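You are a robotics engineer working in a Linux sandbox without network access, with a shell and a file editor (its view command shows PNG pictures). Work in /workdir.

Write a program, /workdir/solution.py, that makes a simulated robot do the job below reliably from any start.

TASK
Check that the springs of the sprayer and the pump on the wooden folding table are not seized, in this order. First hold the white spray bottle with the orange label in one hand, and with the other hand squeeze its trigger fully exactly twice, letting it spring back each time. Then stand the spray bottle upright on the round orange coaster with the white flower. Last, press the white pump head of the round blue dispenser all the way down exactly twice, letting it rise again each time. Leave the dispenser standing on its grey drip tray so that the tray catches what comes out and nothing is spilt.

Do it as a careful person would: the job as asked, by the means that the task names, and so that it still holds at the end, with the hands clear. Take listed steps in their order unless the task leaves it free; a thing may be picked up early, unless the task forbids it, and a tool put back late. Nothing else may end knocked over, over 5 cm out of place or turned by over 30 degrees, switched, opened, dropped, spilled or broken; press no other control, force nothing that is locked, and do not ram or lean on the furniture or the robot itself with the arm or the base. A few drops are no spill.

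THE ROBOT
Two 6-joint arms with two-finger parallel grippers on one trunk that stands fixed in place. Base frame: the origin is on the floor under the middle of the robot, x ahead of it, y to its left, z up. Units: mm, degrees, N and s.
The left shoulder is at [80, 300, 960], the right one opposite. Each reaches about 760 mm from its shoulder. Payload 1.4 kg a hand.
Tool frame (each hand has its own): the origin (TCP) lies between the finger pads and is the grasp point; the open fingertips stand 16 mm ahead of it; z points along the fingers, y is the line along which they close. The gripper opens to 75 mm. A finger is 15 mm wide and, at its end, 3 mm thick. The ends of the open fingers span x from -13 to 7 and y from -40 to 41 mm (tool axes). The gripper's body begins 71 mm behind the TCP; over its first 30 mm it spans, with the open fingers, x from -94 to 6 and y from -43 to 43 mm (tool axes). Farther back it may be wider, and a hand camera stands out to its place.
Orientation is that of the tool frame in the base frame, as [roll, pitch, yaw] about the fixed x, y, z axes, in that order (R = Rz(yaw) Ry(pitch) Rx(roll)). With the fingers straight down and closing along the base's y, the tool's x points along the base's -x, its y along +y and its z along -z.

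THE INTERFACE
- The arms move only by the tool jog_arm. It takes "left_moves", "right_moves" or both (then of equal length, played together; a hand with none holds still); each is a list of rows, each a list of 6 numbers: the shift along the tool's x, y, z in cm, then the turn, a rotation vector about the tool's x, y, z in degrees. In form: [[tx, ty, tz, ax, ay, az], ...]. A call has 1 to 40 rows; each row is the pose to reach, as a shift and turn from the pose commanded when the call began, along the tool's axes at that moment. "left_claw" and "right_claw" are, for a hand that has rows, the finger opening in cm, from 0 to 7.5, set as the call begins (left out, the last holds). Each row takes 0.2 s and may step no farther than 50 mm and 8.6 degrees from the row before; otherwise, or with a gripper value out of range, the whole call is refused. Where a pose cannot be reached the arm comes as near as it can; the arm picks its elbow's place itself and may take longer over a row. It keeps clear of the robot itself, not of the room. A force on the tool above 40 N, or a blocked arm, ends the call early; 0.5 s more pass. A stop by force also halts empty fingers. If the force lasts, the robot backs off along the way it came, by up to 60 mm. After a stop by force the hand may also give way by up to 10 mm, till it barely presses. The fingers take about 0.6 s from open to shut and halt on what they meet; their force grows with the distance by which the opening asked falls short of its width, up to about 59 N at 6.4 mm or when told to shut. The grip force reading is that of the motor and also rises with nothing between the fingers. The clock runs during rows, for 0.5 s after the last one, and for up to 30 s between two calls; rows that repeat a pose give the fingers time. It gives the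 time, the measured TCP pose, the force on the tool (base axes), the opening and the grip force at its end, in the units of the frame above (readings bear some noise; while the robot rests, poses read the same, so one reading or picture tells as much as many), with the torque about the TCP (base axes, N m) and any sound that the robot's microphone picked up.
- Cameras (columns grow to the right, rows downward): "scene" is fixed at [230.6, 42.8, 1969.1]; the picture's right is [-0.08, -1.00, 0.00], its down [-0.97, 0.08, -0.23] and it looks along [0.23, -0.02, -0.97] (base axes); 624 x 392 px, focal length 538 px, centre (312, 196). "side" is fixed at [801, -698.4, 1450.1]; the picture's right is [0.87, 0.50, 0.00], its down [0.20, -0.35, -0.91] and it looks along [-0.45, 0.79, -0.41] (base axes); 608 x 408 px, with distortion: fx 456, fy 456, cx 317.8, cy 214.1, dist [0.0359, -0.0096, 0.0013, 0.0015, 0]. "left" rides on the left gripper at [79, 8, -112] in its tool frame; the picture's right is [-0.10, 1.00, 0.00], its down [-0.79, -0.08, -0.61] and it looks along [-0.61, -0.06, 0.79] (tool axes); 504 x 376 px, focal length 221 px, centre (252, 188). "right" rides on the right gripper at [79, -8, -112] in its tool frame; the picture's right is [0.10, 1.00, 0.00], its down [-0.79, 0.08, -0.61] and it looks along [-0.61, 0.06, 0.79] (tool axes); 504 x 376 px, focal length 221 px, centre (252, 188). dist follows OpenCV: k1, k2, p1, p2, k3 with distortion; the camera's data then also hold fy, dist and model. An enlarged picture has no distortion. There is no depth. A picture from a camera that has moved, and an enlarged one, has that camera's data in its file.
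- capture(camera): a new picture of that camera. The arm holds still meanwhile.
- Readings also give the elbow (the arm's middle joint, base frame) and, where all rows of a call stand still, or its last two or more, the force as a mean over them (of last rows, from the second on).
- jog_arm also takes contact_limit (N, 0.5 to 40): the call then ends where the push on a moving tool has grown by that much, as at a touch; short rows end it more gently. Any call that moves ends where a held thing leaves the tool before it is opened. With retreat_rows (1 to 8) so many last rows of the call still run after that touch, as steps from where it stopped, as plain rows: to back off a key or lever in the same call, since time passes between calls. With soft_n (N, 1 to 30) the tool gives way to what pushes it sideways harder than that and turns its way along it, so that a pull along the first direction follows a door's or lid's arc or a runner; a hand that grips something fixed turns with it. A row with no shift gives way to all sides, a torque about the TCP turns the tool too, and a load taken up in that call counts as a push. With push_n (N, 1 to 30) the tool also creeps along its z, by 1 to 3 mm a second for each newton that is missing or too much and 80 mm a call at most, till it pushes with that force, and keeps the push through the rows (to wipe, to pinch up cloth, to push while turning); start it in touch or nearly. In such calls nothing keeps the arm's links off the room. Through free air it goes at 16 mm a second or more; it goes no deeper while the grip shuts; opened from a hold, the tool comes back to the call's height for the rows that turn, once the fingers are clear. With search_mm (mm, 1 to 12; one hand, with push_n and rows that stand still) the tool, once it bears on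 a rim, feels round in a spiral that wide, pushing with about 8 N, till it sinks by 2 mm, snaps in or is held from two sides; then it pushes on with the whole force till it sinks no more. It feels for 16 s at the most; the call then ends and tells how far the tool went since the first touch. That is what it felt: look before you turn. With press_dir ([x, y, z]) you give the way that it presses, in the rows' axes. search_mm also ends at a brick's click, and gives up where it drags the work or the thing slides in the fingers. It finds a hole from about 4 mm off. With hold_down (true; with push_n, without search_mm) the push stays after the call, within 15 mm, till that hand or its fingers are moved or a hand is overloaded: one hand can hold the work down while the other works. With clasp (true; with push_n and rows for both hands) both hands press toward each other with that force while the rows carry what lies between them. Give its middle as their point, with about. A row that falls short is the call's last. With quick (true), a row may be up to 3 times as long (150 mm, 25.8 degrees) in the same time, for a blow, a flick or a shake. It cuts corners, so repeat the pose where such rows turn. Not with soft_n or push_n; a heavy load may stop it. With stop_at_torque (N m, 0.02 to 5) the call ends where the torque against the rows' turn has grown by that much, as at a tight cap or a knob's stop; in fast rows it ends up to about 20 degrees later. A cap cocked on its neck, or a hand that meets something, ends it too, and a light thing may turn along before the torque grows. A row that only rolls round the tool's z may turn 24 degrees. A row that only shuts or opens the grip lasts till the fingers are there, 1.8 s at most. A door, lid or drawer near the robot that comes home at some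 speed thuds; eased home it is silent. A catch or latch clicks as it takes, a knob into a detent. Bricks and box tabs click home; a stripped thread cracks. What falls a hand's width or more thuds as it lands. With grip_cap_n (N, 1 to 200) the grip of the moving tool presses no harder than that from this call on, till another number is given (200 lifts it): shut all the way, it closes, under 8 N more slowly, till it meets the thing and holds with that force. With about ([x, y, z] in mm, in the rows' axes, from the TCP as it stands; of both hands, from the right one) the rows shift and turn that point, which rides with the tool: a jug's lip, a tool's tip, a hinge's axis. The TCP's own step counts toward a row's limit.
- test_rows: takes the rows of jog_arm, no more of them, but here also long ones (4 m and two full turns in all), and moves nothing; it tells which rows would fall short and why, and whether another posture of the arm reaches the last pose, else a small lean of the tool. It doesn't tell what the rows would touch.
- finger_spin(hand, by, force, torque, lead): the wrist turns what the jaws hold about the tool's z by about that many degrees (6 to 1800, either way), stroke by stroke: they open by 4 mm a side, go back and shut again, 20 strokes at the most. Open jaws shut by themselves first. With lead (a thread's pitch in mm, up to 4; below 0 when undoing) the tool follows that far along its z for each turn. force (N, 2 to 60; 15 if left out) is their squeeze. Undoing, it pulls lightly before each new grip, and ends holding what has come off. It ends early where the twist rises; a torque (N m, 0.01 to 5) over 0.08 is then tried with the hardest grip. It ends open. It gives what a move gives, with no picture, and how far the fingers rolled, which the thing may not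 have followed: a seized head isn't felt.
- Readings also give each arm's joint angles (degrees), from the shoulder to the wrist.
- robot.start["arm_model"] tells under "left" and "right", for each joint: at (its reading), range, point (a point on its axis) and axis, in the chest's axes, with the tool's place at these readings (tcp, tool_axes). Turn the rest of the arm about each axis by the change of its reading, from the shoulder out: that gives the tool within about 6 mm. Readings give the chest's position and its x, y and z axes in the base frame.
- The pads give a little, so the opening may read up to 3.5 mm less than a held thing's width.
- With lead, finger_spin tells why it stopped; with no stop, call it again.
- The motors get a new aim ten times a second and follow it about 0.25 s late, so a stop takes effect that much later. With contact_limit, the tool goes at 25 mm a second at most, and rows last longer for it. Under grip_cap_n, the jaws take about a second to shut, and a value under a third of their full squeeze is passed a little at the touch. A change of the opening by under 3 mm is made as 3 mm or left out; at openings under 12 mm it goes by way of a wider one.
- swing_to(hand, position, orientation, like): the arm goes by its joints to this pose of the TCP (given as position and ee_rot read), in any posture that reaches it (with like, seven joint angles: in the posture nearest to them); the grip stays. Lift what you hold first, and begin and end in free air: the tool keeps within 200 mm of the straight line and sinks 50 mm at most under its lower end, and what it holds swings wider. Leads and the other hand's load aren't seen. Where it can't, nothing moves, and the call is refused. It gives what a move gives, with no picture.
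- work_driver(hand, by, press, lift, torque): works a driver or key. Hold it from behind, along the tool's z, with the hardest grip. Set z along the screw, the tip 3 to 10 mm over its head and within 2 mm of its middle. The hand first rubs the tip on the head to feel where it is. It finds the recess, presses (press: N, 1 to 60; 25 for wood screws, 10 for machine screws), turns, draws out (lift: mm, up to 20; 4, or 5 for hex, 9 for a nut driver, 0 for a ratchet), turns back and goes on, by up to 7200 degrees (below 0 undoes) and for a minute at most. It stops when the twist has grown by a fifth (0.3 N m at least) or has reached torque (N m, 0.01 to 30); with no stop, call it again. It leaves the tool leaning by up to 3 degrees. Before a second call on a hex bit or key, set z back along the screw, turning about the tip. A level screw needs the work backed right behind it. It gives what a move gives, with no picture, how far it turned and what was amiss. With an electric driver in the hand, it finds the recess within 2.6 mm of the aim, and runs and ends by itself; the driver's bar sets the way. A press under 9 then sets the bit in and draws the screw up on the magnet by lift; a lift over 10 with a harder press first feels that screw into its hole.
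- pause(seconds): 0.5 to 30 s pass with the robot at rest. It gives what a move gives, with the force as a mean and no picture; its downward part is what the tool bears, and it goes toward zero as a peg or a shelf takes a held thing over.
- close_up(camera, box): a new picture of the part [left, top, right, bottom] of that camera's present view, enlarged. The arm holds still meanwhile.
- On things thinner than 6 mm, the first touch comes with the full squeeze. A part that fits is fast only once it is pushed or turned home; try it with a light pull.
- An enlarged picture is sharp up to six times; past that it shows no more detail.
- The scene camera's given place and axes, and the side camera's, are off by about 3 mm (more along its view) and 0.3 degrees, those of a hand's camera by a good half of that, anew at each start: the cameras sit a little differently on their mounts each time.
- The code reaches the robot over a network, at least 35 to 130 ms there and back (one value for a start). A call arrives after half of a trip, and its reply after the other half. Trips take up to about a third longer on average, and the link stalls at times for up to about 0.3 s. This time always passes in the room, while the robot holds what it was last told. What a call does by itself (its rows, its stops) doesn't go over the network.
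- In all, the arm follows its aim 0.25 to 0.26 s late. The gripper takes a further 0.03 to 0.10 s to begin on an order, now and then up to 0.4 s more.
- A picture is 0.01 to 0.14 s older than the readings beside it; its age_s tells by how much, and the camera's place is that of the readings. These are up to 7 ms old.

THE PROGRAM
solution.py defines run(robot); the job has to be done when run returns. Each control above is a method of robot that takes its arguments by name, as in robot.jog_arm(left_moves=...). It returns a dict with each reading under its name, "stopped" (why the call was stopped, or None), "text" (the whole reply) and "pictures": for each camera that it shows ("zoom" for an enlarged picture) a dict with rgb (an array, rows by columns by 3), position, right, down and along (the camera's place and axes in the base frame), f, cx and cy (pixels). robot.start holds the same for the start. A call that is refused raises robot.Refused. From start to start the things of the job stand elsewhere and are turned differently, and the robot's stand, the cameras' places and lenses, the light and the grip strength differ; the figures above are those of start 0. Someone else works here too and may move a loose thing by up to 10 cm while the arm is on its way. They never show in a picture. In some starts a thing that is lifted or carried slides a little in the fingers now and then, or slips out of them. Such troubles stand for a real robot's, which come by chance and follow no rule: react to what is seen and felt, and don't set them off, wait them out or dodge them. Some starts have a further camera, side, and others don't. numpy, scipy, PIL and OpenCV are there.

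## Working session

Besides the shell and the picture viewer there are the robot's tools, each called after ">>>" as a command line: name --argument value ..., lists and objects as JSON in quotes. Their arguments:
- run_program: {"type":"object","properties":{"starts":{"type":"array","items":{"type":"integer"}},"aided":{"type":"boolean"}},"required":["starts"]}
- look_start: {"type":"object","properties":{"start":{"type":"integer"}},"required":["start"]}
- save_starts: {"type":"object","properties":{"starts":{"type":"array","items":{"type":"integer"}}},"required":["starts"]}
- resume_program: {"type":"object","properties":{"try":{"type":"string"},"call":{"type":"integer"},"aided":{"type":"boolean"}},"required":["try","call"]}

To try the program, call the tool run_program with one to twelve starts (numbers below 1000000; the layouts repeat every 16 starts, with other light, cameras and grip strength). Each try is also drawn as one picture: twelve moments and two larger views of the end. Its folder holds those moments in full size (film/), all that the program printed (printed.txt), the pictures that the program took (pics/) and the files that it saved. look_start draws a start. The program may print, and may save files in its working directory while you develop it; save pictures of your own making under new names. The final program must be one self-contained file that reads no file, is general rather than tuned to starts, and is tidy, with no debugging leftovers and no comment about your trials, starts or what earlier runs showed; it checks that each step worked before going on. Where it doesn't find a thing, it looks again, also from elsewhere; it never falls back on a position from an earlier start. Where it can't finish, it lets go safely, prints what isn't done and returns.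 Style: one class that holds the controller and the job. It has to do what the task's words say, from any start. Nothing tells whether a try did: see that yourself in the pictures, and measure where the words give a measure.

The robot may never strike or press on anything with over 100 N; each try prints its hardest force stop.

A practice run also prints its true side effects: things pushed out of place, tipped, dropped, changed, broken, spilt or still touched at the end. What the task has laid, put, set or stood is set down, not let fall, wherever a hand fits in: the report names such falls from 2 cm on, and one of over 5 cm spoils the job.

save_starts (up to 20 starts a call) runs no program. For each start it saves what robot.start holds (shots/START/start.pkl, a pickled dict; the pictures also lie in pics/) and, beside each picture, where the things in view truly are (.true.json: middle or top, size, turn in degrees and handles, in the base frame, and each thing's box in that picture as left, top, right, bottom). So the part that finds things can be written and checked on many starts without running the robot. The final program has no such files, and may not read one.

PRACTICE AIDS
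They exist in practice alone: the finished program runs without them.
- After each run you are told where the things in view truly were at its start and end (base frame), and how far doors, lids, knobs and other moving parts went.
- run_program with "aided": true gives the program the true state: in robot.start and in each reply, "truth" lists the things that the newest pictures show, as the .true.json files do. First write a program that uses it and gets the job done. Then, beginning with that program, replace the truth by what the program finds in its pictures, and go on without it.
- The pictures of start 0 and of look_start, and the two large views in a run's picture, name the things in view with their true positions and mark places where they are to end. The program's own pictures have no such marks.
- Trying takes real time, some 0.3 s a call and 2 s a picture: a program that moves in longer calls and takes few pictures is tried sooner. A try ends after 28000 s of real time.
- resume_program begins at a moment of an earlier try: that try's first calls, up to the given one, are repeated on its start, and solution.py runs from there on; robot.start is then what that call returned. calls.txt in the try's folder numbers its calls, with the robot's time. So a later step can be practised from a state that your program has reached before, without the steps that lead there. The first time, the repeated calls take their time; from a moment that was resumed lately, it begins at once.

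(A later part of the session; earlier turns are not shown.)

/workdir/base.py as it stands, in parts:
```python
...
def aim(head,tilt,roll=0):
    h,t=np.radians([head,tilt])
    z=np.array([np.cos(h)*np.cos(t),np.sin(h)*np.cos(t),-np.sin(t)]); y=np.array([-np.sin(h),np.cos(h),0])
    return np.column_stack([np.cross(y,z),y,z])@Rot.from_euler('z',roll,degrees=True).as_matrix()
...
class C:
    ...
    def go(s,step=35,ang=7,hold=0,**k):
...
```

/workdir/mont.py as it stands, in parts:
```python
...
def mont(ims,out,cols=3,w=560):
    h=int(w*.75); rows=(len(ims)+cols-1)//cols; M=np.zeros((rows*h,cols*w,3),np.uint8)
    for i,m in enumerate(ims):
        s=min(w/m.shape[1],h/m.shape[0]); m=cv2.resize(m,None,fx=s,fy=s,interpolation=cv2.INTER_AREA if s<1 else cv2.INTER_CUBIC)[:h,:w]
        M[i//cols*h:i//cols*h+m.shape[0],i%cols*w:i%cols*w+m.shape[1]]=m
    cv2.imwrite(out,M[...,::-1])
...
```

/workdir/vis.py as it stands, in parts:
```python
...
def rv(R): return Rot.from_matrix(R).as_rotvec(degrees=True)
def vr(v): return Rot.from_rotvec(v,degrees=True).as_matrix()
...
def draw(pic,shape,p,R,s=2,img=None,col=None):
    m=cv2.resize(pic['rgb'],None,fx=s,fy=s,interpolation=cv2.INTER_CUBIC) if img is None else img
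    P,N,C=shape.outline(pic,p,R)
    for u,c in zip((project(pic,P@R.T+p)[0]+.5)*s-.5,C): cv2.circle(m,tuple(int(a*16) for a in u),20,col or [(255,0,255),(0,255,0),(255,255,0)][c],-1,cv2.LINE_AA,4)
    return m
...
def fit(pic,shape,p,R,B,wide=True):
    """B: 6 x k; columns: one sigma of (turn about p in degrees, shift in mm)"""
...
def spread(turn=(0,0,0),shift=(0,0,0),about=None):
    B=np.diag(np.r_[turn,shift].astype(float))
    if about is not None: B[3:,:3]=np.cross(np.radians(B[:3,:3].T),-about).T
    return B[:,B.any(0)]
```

View /workdir/pics/a.png

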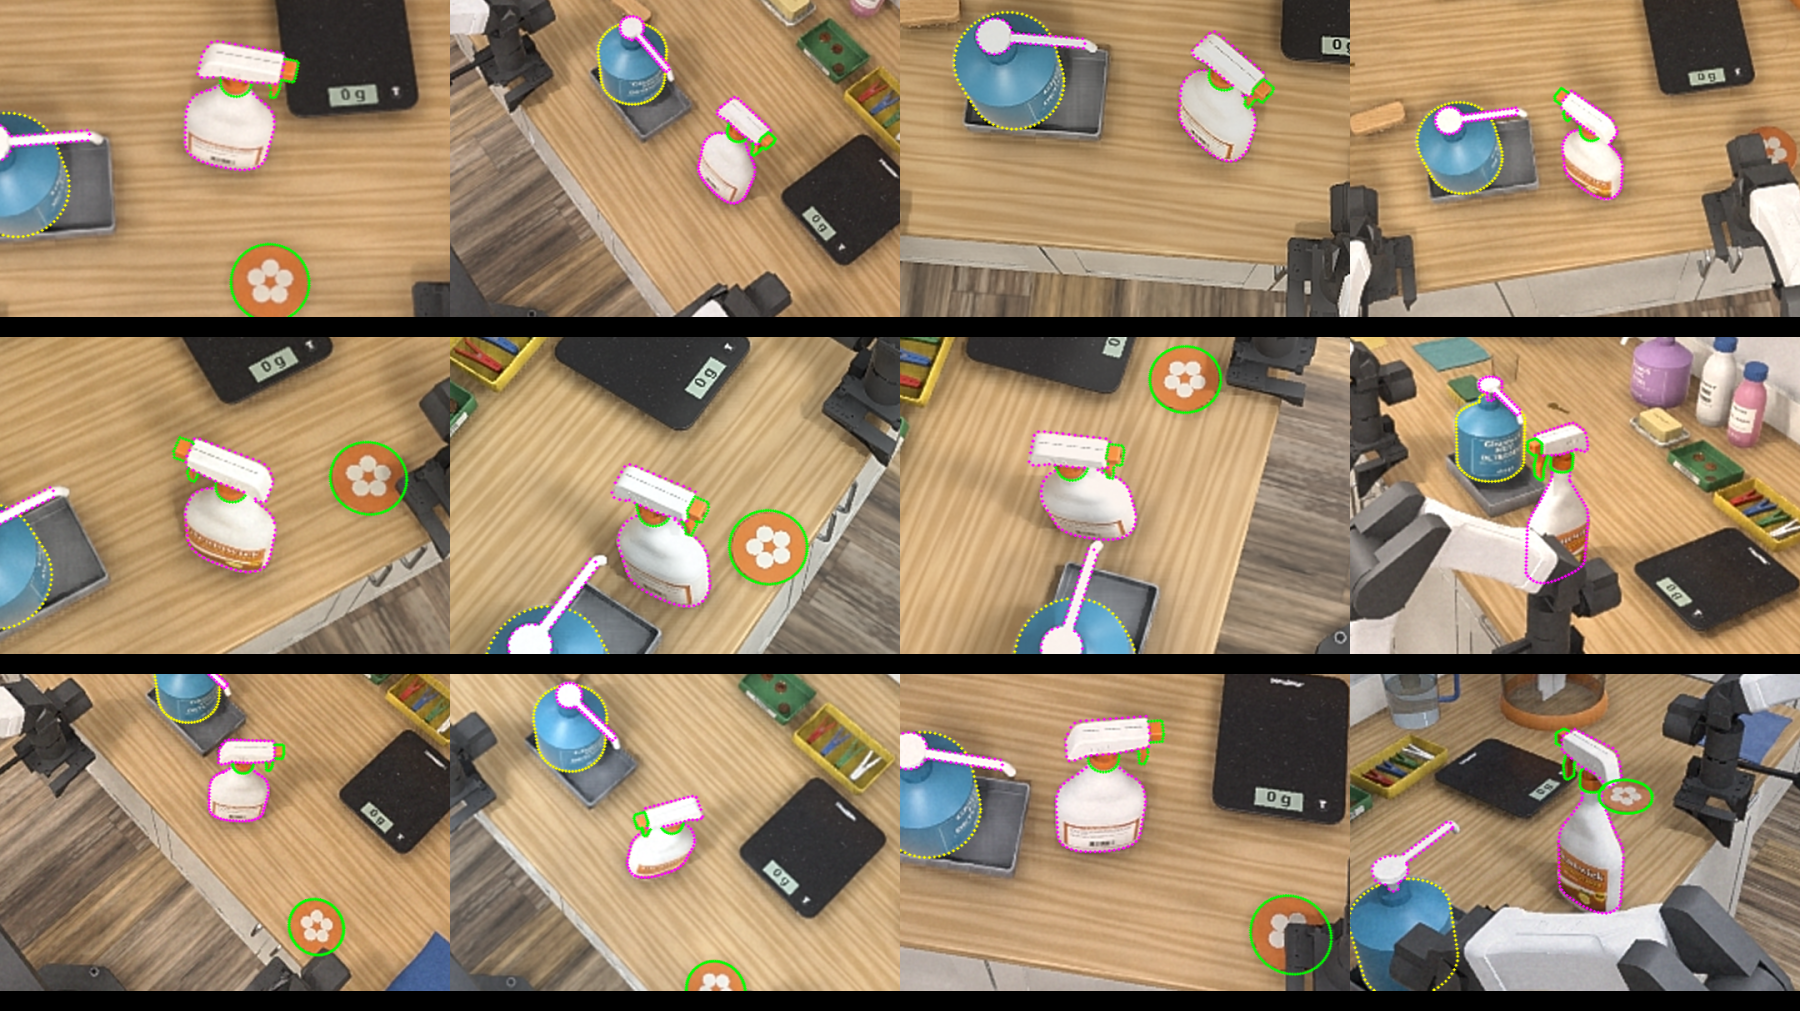

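```bash
cd /workdir; cat base.py > solution.py; cat >> solution.py <<'E'
def run(robot):
    c=C(robot); V=np.array
    import builtins; pr=builtins.print
    c.go(**{h:(c.cmd[h][0]+[-10,0,110],c.cmd[h][1]) for h in c.cmd})
    HL,HR=(V([350,300,1120.]),aim(0,20)),(V([350,-300,1120.]),aim(0,20))
    c.go(left=HL,right=HR)
    def snap(cam,tag):
        c.snap(cam,tag=tag); c.log[-1]['q']={h:c.o[h+'_joint angles'] for h in('left','right')}
    for cam in('scene','left','right'): snap(cam,'home')
    b=c.T['stain spray']; O=V(b['centre'][:2]+[880.]); h=(b['yaw']+70)%180-70; u=aim(h,0)[:,2]
    for d,z,t in((190,150,20),(150,120,20),(110,105,20),(110,105,30),(150,120,10)):
        c.go(right=(O-d*u+[0,0,z],aim(h,t))); snap('right',f'body {d} {z} {t}')
    c.go(right=(O-190*u+[0,0,200],aim(h,20))); c.go(right=HR)
    h=np.clip(h-90,-60,-30); u=aim(h,0)[:,2]
    c.go(left=(O-190*u+[0,0,260],aim(h,10)))
    for d,z,t in((150,220,0),(100,210,0),(70,205,0),(70,205,-10),(100,210,10)):
        c.go(left=(O-d*u+[0,0,z],aim(h,t))); snap('left',f'trig {d} {z} {t}')
    c.go(left=(O-190*u+[0,0,260],aim(h,10))); c.go(left=HL)
    O=V(c.T['detergent dispenser']['centre'][:2]+[880.]); h=np.degrees(np.arctan2(O[1]-300,O[0]-60)); u=aim(h,0)[:,2]
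    c.go(left=HL,left_claw=0,hold=3)
    for d,z,t in((120,240,15),(60,245,15),(16,250,15),(60,245,5)):
        c.go(left=(O-d*u+[0,0,z],aim(h,t))); snap('left',f'pump {d} {z} {t}')
    c.go(left=HL); snap('scene','end')
    pickle.dump(c.log,open('log.pkl','wb')); print('\n'*1500)
E
```

```text
(no output)
```

>>> run_program --starts '[13,4,6]' --aided true

```text
start 13: the program ran to its end; ended at 35 s after 41 calls; force stops 0; side effects: none; picture: runs/005_start13/film.png
truly, at the start (base frame, mm): stain spray middle [654.0, -33.0, 1015.0], turned 23.0 degrees; stain spray trigger middle [620.0, -47.0, 1105.0], turned to -0.0 degrees (shut 0.0, open 20.0); orange felt coaster with transfer middle [520.0, -262.0, 882.0], turned -52.0 degrees; detergent pump middle [670.0, 149.0, 1076.0], slid to -0.0 (shut 0.0, open 18.0); detergent dispenser middle [670.0, 172.0, 980.0], turned 0.0 degrees; odds and ends tray middle [670.0, 147.0, 895.0], turned 90.0 degrees; stain kit drawer middle [697.0, 360.0, 750.0], slid to 0.0 (shut 0.0, open 336.0); blue washcloth middle [593.0, -602.0, 883.0], its own corners [[486.0, -505.0, 883.0], [494.0, -703.0, 883.0], [693.0, -695.0, 884.0], [685.0, -498.0, 884.0]], 100% lying open; kitchen scale tare button middle [764.0, -313.0, 899.0], slid to -0.0 (shut 0.0, open 2.0); stain brush middle [770.0, 312.0, 897.0], turned -80.0 degrees; spare pacs drawer middle [697.0, -520.0, 750.0], slid to 0.0 (shut 0.0, open 336.0); sock drawer middle [697.0, -80.0, 750.0], slid to -0.0 (shut 0.0, open 336.0); sponge middle [770.0, 442.0, 896.0]
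truly, at the end (base frame, mm): stain spray middle [654.0, -33.0, 1015.0], turned 23.0 degrees; stain spray trigger middle [620.0, -47.0, 1105.0], turned to -0.0 degrees (shut 0.0, open 20.0); orange felt coaster with transfer middle [520.0, -262.0, 882.0], turned -52.0 degrees; detergent pump middle [670.0, 149.0, 1076.0], slid to -0.0 (shut 0.0, open 18.0); detergent dispenser middle [670.0, 172.0, 980.0], turned 0.0 degrees; odds and ends tray middle [670.0, 147.0, 895.0], turned 90.0 degrees
truly, parts that move: stain spray trigger turns from 0 (shut) to 20 (open) degrees: -0 at the start, -0 to -0 on the way, -0 at the end; detergent pump slides from 0 (shut) to 18 (open) mm: -0 at the start, -0 to -0 on the way, -0 at the end; stain kit drawer slides from 0 (shut) to 336 (open) mm: 0 at the start, 0 to 0 on the way, 0 at the end; kitchen scale tare button slides from 0 (shut) to 2 (open) mm: -0 at the start, -0 to -0 on the way, -0 at the end; spare pacs drawer slides from 0 (shut) to 336 (open) mm: 0 at the start, 0 to 0 on the way, 0 at the end; sock drawer slides from 0 (shut) to 336 (open) mm: -0 at the start, -0 to -0 on the way, -0 at the end
0.9  2.7] [ 0.  -0.4 -0.2] F [-7.0, 2.1, -1.8] w 74.9 0.1 
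left [ 619.   28. 1085.] err [-3.1 -3.4  8.1] [ 0.2 -0.8 -0.3] F [3.4, -1.5, 1.4] w 74.9 0.0 
left [ 604.   54. 1090.] err [-2.2 -2.7 -9.3] [-0.   0.8 -0.2] F [-4.1, 1.0, -4.8] w 74.9 0.1 
left [ 559.  132. 1140.] err [ 1.9 -2.7 -3.2] [-0.1 -0.2  0.4] F [4.2, -0.9, -0.3] w 74.9 0.0 
left [ 350.  300. 1120.] err [ 0.7 -1.4  6.5] [ 0.1 -0.8 -0.6] F [2.7, 2.2, 4.3] w 74.9 0.0 
left [ 350.  300. 1120.] err [-0.1  0.1  4.6] [ 0.3 -0.4 -0.1] F [0.6, 1.0, 0.0] w 0.0 40.8 
left [ 553.  197. 1120.] err [-4.5  2.7 -2.8] [0.1 0.6 0.3] F [-1.1, -0.2, 0.0] w 0.0 41.0 
left [ 611.  184. 1125.] err [-1.3  1.8  1.5] [-0.1 -0.6  0.3] F [-6.7, 1.8, -3.9] w 0.0 41.2 
left [ 654.  175. 1130.] err [-1.9  1.8  2.5] [-0.1 -0.6  0.3] F [-9.6, 1.8, -5.1] w 0.0 40.7 
left [ 611.  184. 1125.] err [ 3.  -0.2 -3. ] [ 0.1  0.6 -0. ] F [7.4, -1.9, 1.2] w 0.0 40.4 
left [ 350.  300. 1120.] err [ 1.2 -0.5  4. ] [-0.2 -0.8  0.2] F [1.5, -1.6, 2.2] w 0.0 40.5

start 4: the program ran to its end; ended at 32 s after 41 calls; force stops 0; side effects: none; picture: runs/005_start4/film.png
truly, at the start (base frame, mm): stain spray middle [535.0, -32.0, 1015.0], turned -141.0 degrees; stain spray trigger middle [563.0, -9.0, 1105.0], turned to -0.0 degrees (shut 0.0, open 20.0); orange felt coaster with transfer middle [525.0, -232.0, 882.0], turned -29.0 degrees; detergent pump middle [620.0, 205.0, 1076.0], slid to -0.0 (shut 0.0, open 18.0); odds and ends tray middle [620.0, 203.0, 895.0], turned 90.0 degrees; detergent dispenser middle [620.0, 228.0, 980.0], turned 0.0 degrees; stain kit drawer middle [647.0, 360.0, 750.0], slid to 0.0 (shut 0.0, open 336.0); kitchen scale tare button middle [714.0, -257.0, 899.0], slid to -0.0 (shut 0.0, open 2.0); stain brush middle [720.0, 368.0, 897.0],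 turned -80.0 degrees; blue washcloth middle [543.0, -602.0, 883.0], its own corners [[436.0, -505.0, 883.0], [444.0, -703.0, 883.0], [643.0, -695.0, 884.0], [635.0, -498.0, 884.0]], 100% lying open; sock drawer middle [647.0, -80.0, 750.0], slid to -0.0 (shut 0.0, open 336.0); spare pacs drawer middle [647.0, -520.0, 750.0], slid to 0.0 (shut 0.0, open 336.0); sponge middle [720.0, 498.0, 896.0]; kitchen scale middle [800.0, -202.0, 889.0], turned -90.0 degrees; brass door key middle [835.0, 345.0, 881.0], turned -70.0 degrees
truly, at the end (base frame, mm): stain spray middle [535.0, -32.0, 1015.0], turned -141.0 degrees; stain spray trigger middle [563.0, -9.0, 1105.0], turned to -0.0 degrees (shut 0.0, open 20.0); orange felt coaster with transfer middle [525.0, -232.0, 882.0], turned -29.0 degrees; detergent pump middle [620.0, 205.0, 1076.0], slid to -0.0 (shut 0.0, open 18.0); detergent dispenser middle [620.0, 228.0, 980.0], turned 0.0 degrees; odds and ends tray middle [620.0, 203.0, 895.0], turned 90.0 degrees; stain brush middle [720.0, 368.0, 897.0], turned -80.0 degrees; kitchen scale tare button middle [714.0, -257.0, 899.0], slid to -0.0 (shut 0.0, open 2.0); blue washcloth middle [543.0, -602.0, 883.0], its own corners [[436.0, -505.0, 883.0], [444.0, -703.0, 883.0], [643.0, -695.0, 884.0], [635.0, -498.0, 884.0]], 100% lying open
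truly, parts that move: stain spray trigger turns from 0 (shut) to 20 (open) degrees: -0 at the start, -0 to -0 on the way, -0 at the end; detergent pump slides from 0 (shut) to 18 (open) mm: -0 at the start, -0 to -0 on the way, -0 at the end; stain kit drawer slides from 0 (shut) to 336 (open) mm: 0 at the start, 0 to 0 on the way, 0 at the end; kitchen scale tare button slides from 0 (shut) to 2 (open) mm: -0 at the start, -0 to -0 on the way, -0 at the end; sock drawer slides from 0 (shut) to 336 (open) mm: -0 at the start, -0 to -0 on the way, -0 at the end; spare pacs drawer slides from 0 (shut) to 336 (open) mm: 0 at the start, 0 to 0 on the way, 0 at the end
-2.4] [ 0.1  0.5 -0.1] F [-6.9, 3.5, -1.1] w 74.9 0.1 
left [ 491.   22. 1085.] err [-0.8 -1.   4.8] [ 0.2 -0.7 -0.1] F [0.0, 0.3, 2.1] w 74.9 0.1 
left [ 472.   46. 1090.] err [-0.7 -2.1 -6.9] [ 0.1  0.9 -0.3] F [-2.9, 0.3, -3.6] w 74.9 0.0 
left [ 415.  116. 1140.] err [ 1.3 -1.8  1.9] [-0.2 -0.2  0.1] F [2.8, -1.3, 2.0] w 74.9 0.1 
left [ 350.  300. 1120.] err [ 0.7 -2.2  3.6] [ 0.2 -0.7 -0.6] F [2.0, -0.2, -0.1] w 74.9 0.0 
left [ 350.  300. 1120.] err [-0.1 -1.5  1.9] [ 0.1 -0.2 -0.3] F [0.3, -0.3, -1.1] w 0.0 41.6 
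left [ 501.  243. 1120.] err [-2.8  2.2 -2. ] [-0.1  0.3  0.5] F [-5.3, 1.3, -4.0] w 0.0 41.8 
left [ 560.  236. 1125.] err [-2.6  2.5  3.3] [-0.3 -0.7  0.5] F [-5.8, 0.0, -3.8] w 0.0 41.1 
left [ 604.  230. 1130.] err [-1.9  2.1  3.3] [-0.3 -0.7  0.4] F [-7.9, 2.0, -4.7] w 0.0 41.6 
left [ 560.  236. 1125.] err [ 2.3  1.  -2. ] [-0.   0.7  0.4] F [6.9, -0.1, 3.3] w 0.0 41.6 
left [ 350.  300. 1120.] err [1.6 0.2 2. ] [-0.  -0.7 -0.2] F [-0.8, -0.4, -1.3] w 0.0 41.6

start 6: the program ran to its end; ended at 34 s after 41 calls; force stops 0; side effects: detergent was pushed out of place; odds tray was pushed out of place; picture: runs/005_start6/film.png
truly, at the start (base frame, mm): stain spray middle [610.0, -32.0, 1015.0], turned 7.0 degrees; stain spray trigger middle [573.0, -37.0, 1105.0], turned to -0.0 degrees (shut 0.0, open 20.0); orange felt coaster with transfer middle [554.0, -250.0, 882.0], turned 105.0 degrees; detergent pump middle [563.0, 127.0, 1076.0], slid to -0.0 (shut 0.0, open 18.0); detergent dispenser middle [563.0, 150.0, 980.0], turned 0.0 degrees; odds and ends tray middle [563.0, 125.0, 895.0], turned 90.0 degrees; kitchen scale tare button middle [657.0, -335.0, 899.0], slid to -0.0 (shut 0.0, open 2.0); stain brush middle [663.0, 290.0, 897.0], turned -80.0 degrees; stain kit drawer middle [647.0, 310.0, 750.0], slid to 0.0 (shut 0.0, open 336.0); sponge middle [663.0, 420.0, 896.0]; sock drawer middle [647.0, -130.0, 750.0], slid to -0.0 (shut 0.0, open 336.0); kitchen scale middle [743.0, -280.0, 889.0], turned -90.0 degrees; blue washcloth middle [543.0, -652.0, 883.0], its own corners [[436.0, -555.0, 883.0], [444.0, -753.0, 883.0], [643.0, -745.0, 884.0], [635.0, -548.0, 884.0]], 100% lying open; spare pacs drawer middle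 [647.0, -570.0, 750.0], slid to 0.0 (shut 0.0, open 336.0); dosing cup middle [773.0, 460.0, 910.0], turned -90.0 degrees; brass door key middle [835.0, 295.0, 881.0], turned -70.0 degrees
truly, at the end (base frame, mm): stain spray middle [610.0, -32.0, 1015.0], turned 7.0 degrees; stain spray trigger middle [573.0, -37.0, 1105.0], turned to -0.0 degrees (shut 0.0, open 20.0); orange felt coaster with transfer middle [554.0, -250.0, 882.0], turned 105.0 degrees; detergent pump middle [570.0, 81.0, 1059.0], slid to -0.0 (shut 0.0, open 18.0); detergent dispenser middle [590.0, 105.0, 966.0], turned 10.0 degrees; kitchen scale tare button middle [657.0, -335.0, 899.0], slid to -0.0 (shut 0.0, open 2.0); stain brush middle [663.0, 290.0, 897.0], turned -80.0 degrees; odds and ends tray middle [598.0, 88.0, 895.0], turned 94.0 degrees; kitchen scale middle [743.0, -280.0, 889.0], turned -90.0 degrees
truly, parts that move: stain spray trigger turns from 0 (shut) to 20 (open) degrees: -0 at the start, -0 to -0 on the way, -0 at the end; detergent pump slides from 0 (shut) to 18 (open) mm: -0 at the start, -0 to -0 on the way, -0 at the end; kitchen scale tare button slides from 0 (shut) to 2 (open) mm: -0 at the start, -0 to -0 on the way, -0 at the end; stain kit drawer slides from 0 (shut) to 336 (open) mm: 0 at the start, 0 to 0 on the way, 0 at the end; sock drawer slides from 0 (shut) to 336 (open) mm: -0 at the start, -0 to -0 on the way, -0 at the end; spare pacs drawer slides from 0 (shut) to 336 (open) mm: 0 at the start, 0 to 0 on the way, 0 at the end; clothes peg leg turns from 0 (shut) to 22 (open) degrees: -0 at the start, -0 to -0 on the way, -0 at the end
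6  9.9  5.7] [-0.1  0.   0.9] F [-8.4, 5.9, 1.8] w 75.1 0.1 
left [ 575.   29. 1085.] err [-0.4  5.2 26.5] [-0.9 -3.3  0.4] F [-2.2, 3.1, 3.8] w 75.1 0.1 
left [ 560.   55. 1090.] err [ -1.   -1.7 -10.6] [ 0.2  1.2 -0.4] F [-1.8, -0.7, -4.7] w 75.1 0.1 
left [ 515.  133. 1140.] err [ 3.6  1.1 -2.4] [0.1 0.3 0.2] F [4.0, -1.3, 0.6] w 75.1 0.1 
left [ 350.  300. 1120.] err [ 1.9 -0.3  3.6] [ 0.2 -1.1 -0.5] F [-0.4, -1.0, 0.4] w 75.1 0.1 
left [ 350.  300. 1120.] err [0.8 0.2 1.9] [ 0.1 -0.7 -0.3] F [-0.5, 0.2, 0.2] w 0.0 44.3 
left [ 448.  184. 1120.] err [-2.7  3.5 -3.1] [0.1 0.7 0.4] F [-4.6, 2.7, -4.9] w 0.0 44.6 
left [ 506.  167. 1125.] err [-2.2  3.1 -0.8] [0.  0.6 0.2] F [-4.0, 2.2, -4.6] w 0.0 44.8 
left [ 548.  155. 1130.] err [-1.4  2.6  0. ] [-0.2 -0.1  0.2] F [-5.2, 2.2, -3.8] w 0.0 44.4 
left [ 506.  167. 1125.] err [ 0.7  1.2 -1.4] [-0.   0.3  0.1] F [6.6, -0.8, 3.3] w 0.0 44.8 
left [ 350.  300. 1120.] err [ 1.7 -2.3 -5. ] [-0.1  0.6  0. ] F [1.2, -3.1, -1.2] w 0.0 45.0
```

```bash
cd /workdir; cat > t3.py <<'E'
from t2 import *; import sys
def handfit(e,S,O,R):
    p=e['pic']; x,Q=e[e['cam']]
    wrist=x+Q@[-44,0,-170]
    Bm=np.hstack([spread((3.5,3.5,3.5),(9,9,9),wrist-O)])
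    q,Rq,g,xx=fit(p,S,O,R,Bm)
    dR=R@Rq.T; true=O+dR@(x-q)
    return q,Rq,g,true-x,dR,Q
if __name__=='__main__':
  for s in sys.argv[1:]:
    L=pickle.load(open(f'runs/{s}/log.pkl','rb')); ims=[]
    for e in L:
        if e['cam']=='scene' or e['tag']=='home': continue
        if e['tag'].startswith('pump'): b=e['T']['detergent dispenser']; S=D; R=vr([0,0,-90])
        else: b=e['T']['stain spray']; S=B; R=vr([0,0,b['yaw']])
        O=np.array(b['centre'][:2]+[880.]); t0=time.time()
        q,Rq,g,dp,dR,Q=handfit(e,S,O,R)
        print('%-18s'%e['tag'],'dp',dp.round(1),'tool',(Q.T@dp).round(1),'rot tool',(Q.T@rv(dR)).round(1),g,'%.1f'%(time.time()-t0))
        img=draw(e['pic'],S,q,Rq); ims.append(img[::-1,::-1][150:,200:-200])
    mont(ims,f'pics/{s}.png',5,380)
E
python3 t3.py 005_start13 005_start4
```

```text
body 190 150 20    dp [-4.7  0.7 11.3] tool [-9.1  2.5 -7.8] rot tool [ 0.2 -2.8 -1.4] [(18, 84), (42, 65)] 0.2
body 150 120 20    dp [-7.5 -6.5 10.9] tool [ -6.9  -3.1 -12.7] rot tool [ 1.7 -2.4 -5.9] [(22, 100), (40, 64)] 0.2
body 110 105 20    dp [-8.5 -4.3 11. ] tool [ -6.9  -0.7 -12.7] rot tool [ 1.9 -2.  -5.6] [(22, 89), (35, 46)] 0.2
body 110 105 30    dp [-5.4 -3.9 10.5] tool [ -6.   -1.5 -10.8] rot tool [ 1.8 -2.  -5.6] [(16, 81), (12, 27)] 0.2
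body 150 120 10    dp [-7.   1.5 13.1] tool [-11.7   4.2  -8.1] rot tool [-0.3 -3.5 -1.3] [(19, 81), (40, 70)] 0.2
trig 150 220 0     dp [-11.    5.4   2.4] tool [ -2.5  -6.8 -10.2] rot tool [ 1.2 -0.3  0. ] [(12, 56), (58, 72)] 0.2
trig 100 210 0     dp [-10.5   6.2   1.5] tool [ -1.6  -6.  -10.6] rot tool [ 0.7 -0.4 -0. ] [(18, 60), (53, 71)] 0.2
trig 70 205 0      dp [-9.4  7.   0.8] tool [ -0.9  -4.6 -10.8] rot tool [ 0.7 -0.3 -0.1] [(14, 59), (41, 70)] 0.2
trig 70 205 -10    dp [-10.3   4.7  -1.7] tool [-0.  -6.6 -9.3] rot tool [ 1.2 -0.3  0.2] [(10, 54), (39, 68)] 0.3
trig 100 210 10    dp [-9.4  3.1  2.1] tool [-0.6 -6.6 -7.6] rot tool [ 0.8 -1.1 -1.6] [(25, 70), (56, 73)] 0.3
pump 120 240 15    dp [-4.9 -1.2  2.4] tool [-1.1 -2.2 -5.1] rot tool [ 0.4  0.1 -1.3] [(0, 49), (19, 31)] 0.1
pump 60 245 15     dp [ -9.7 -12.1  -9.1] tool [ 10.6 -13.8  -4.6] rot tool [ 2.9  2.8 -1.3] [(0, 48), (5, 29)] 0.2
pump 16 250 15     dp [ -3.5   3.7 -16.9] tool [17.4  2.9  0.1] rot tool [-0.5  3.1  0.6] [(4, 48), (0, 23)] 0.2
pump 60 245 5      dp [ 6.9 16.6  3. ] tool [-3.3 17.6  3.1] rot tool [-3.8 -1.4 -0.4] [(6, 47), (3, 12)] 0.2
body 190 150 20    dp [-1.4 -6.7 -0.5] tool [ 2.2 -4.3 -4.8] rot tool [ 0.5  0.3 -4.4] [(33, 102), (17, 25)] 0.2
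body 150 120 20    dp [-0.1 -5.7 -1. ] tool [ 2.2 -4.4 -3.2] rot tool [ 0.7  0.3 -4.5] [(30, 100), (16, 22)] 0.2
body 110 105 20    dp [ 0.4 -6.  -2. ] tool [ 3.1 -4.9 -2.6] rot tool [ 0.7  0.4 -4.3] [(24, 79), (17, 24)] 0.2
body 110 105 30    dp [-6.6  3.2 -0.5] tool [ 2.   6.7 -2.5] rot tool [-1.3  0.1 -0. ] [(11, 78), (9, 16)] 0.2
body 150 120 10    dp [-0.1 -2.9 -1.3] tool [ 1.6 -2.2 -1.7] rot tool [-0.1  0.4 -4.6] [(23, 88), (17, 23)] 0.2
trig 150 220 0     dp [ 12.3   0.9 -19.2] tool [19.4 10.   6.9] rot tool [-1.6  4.3 -0.6] [(15, 67), (69, 74)] 0.2
trig 100 210 0     dp [ 11.8   2.1 -21.2] tool [21.2 10.5  5.8] rot tool [-2.   4.7 -0.2] [(10, 70), (60, 70)] 0.1
trig 70 205 0      dp [ 10.8   3.5 -23.9] tool [23.8 10.7  4.2] rot tool [-1.9  4.6  0.1] [(6, 74), (61, 70)] 0.2
trig 70 205 -10    dp [ 14.9  -1.3 -21.3] tool [22.9 10.6  6.4] rot tool [-2.1  4.4  0.1] [(13, 66), (44, 64)] 0.2
trig 100 210 10    dp [  8.5   1.7 -21.5] tool [20.3  7.9  7.8] rot tool [-0.9  4.4 -0.4] [(13, 78), (65, 72)] 0.2
pump 120 240 15    dp [ -7.1   5.  -18.9] tool [20.3  4.1 -2.4] rot tool [-0.6  4.7  1.3] [(13, 49), (30, 41)] 0.1
pump 60 245 15     dp [ -1.3   4.  -20.4] tool [20.2  3.9  3.3] rot tool [-0.7  3.6  1.1] [(14, 48), (19, 29)] 0.1
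pump 16 250 15     dp [ -3.5   3.1 -19.9] tool [20.2  2.7  1.2] rot tool [-0.3  3.4  1.8] [(13, 44), (13, 24)] 0.1
pump 60 245 5      dp [  1.7   4.1 -23.5] tool [23.3  4.4  3.5] rot tool [-0.8  3.8  0.6] [(20, 47), (18, 29)] 0.1
```

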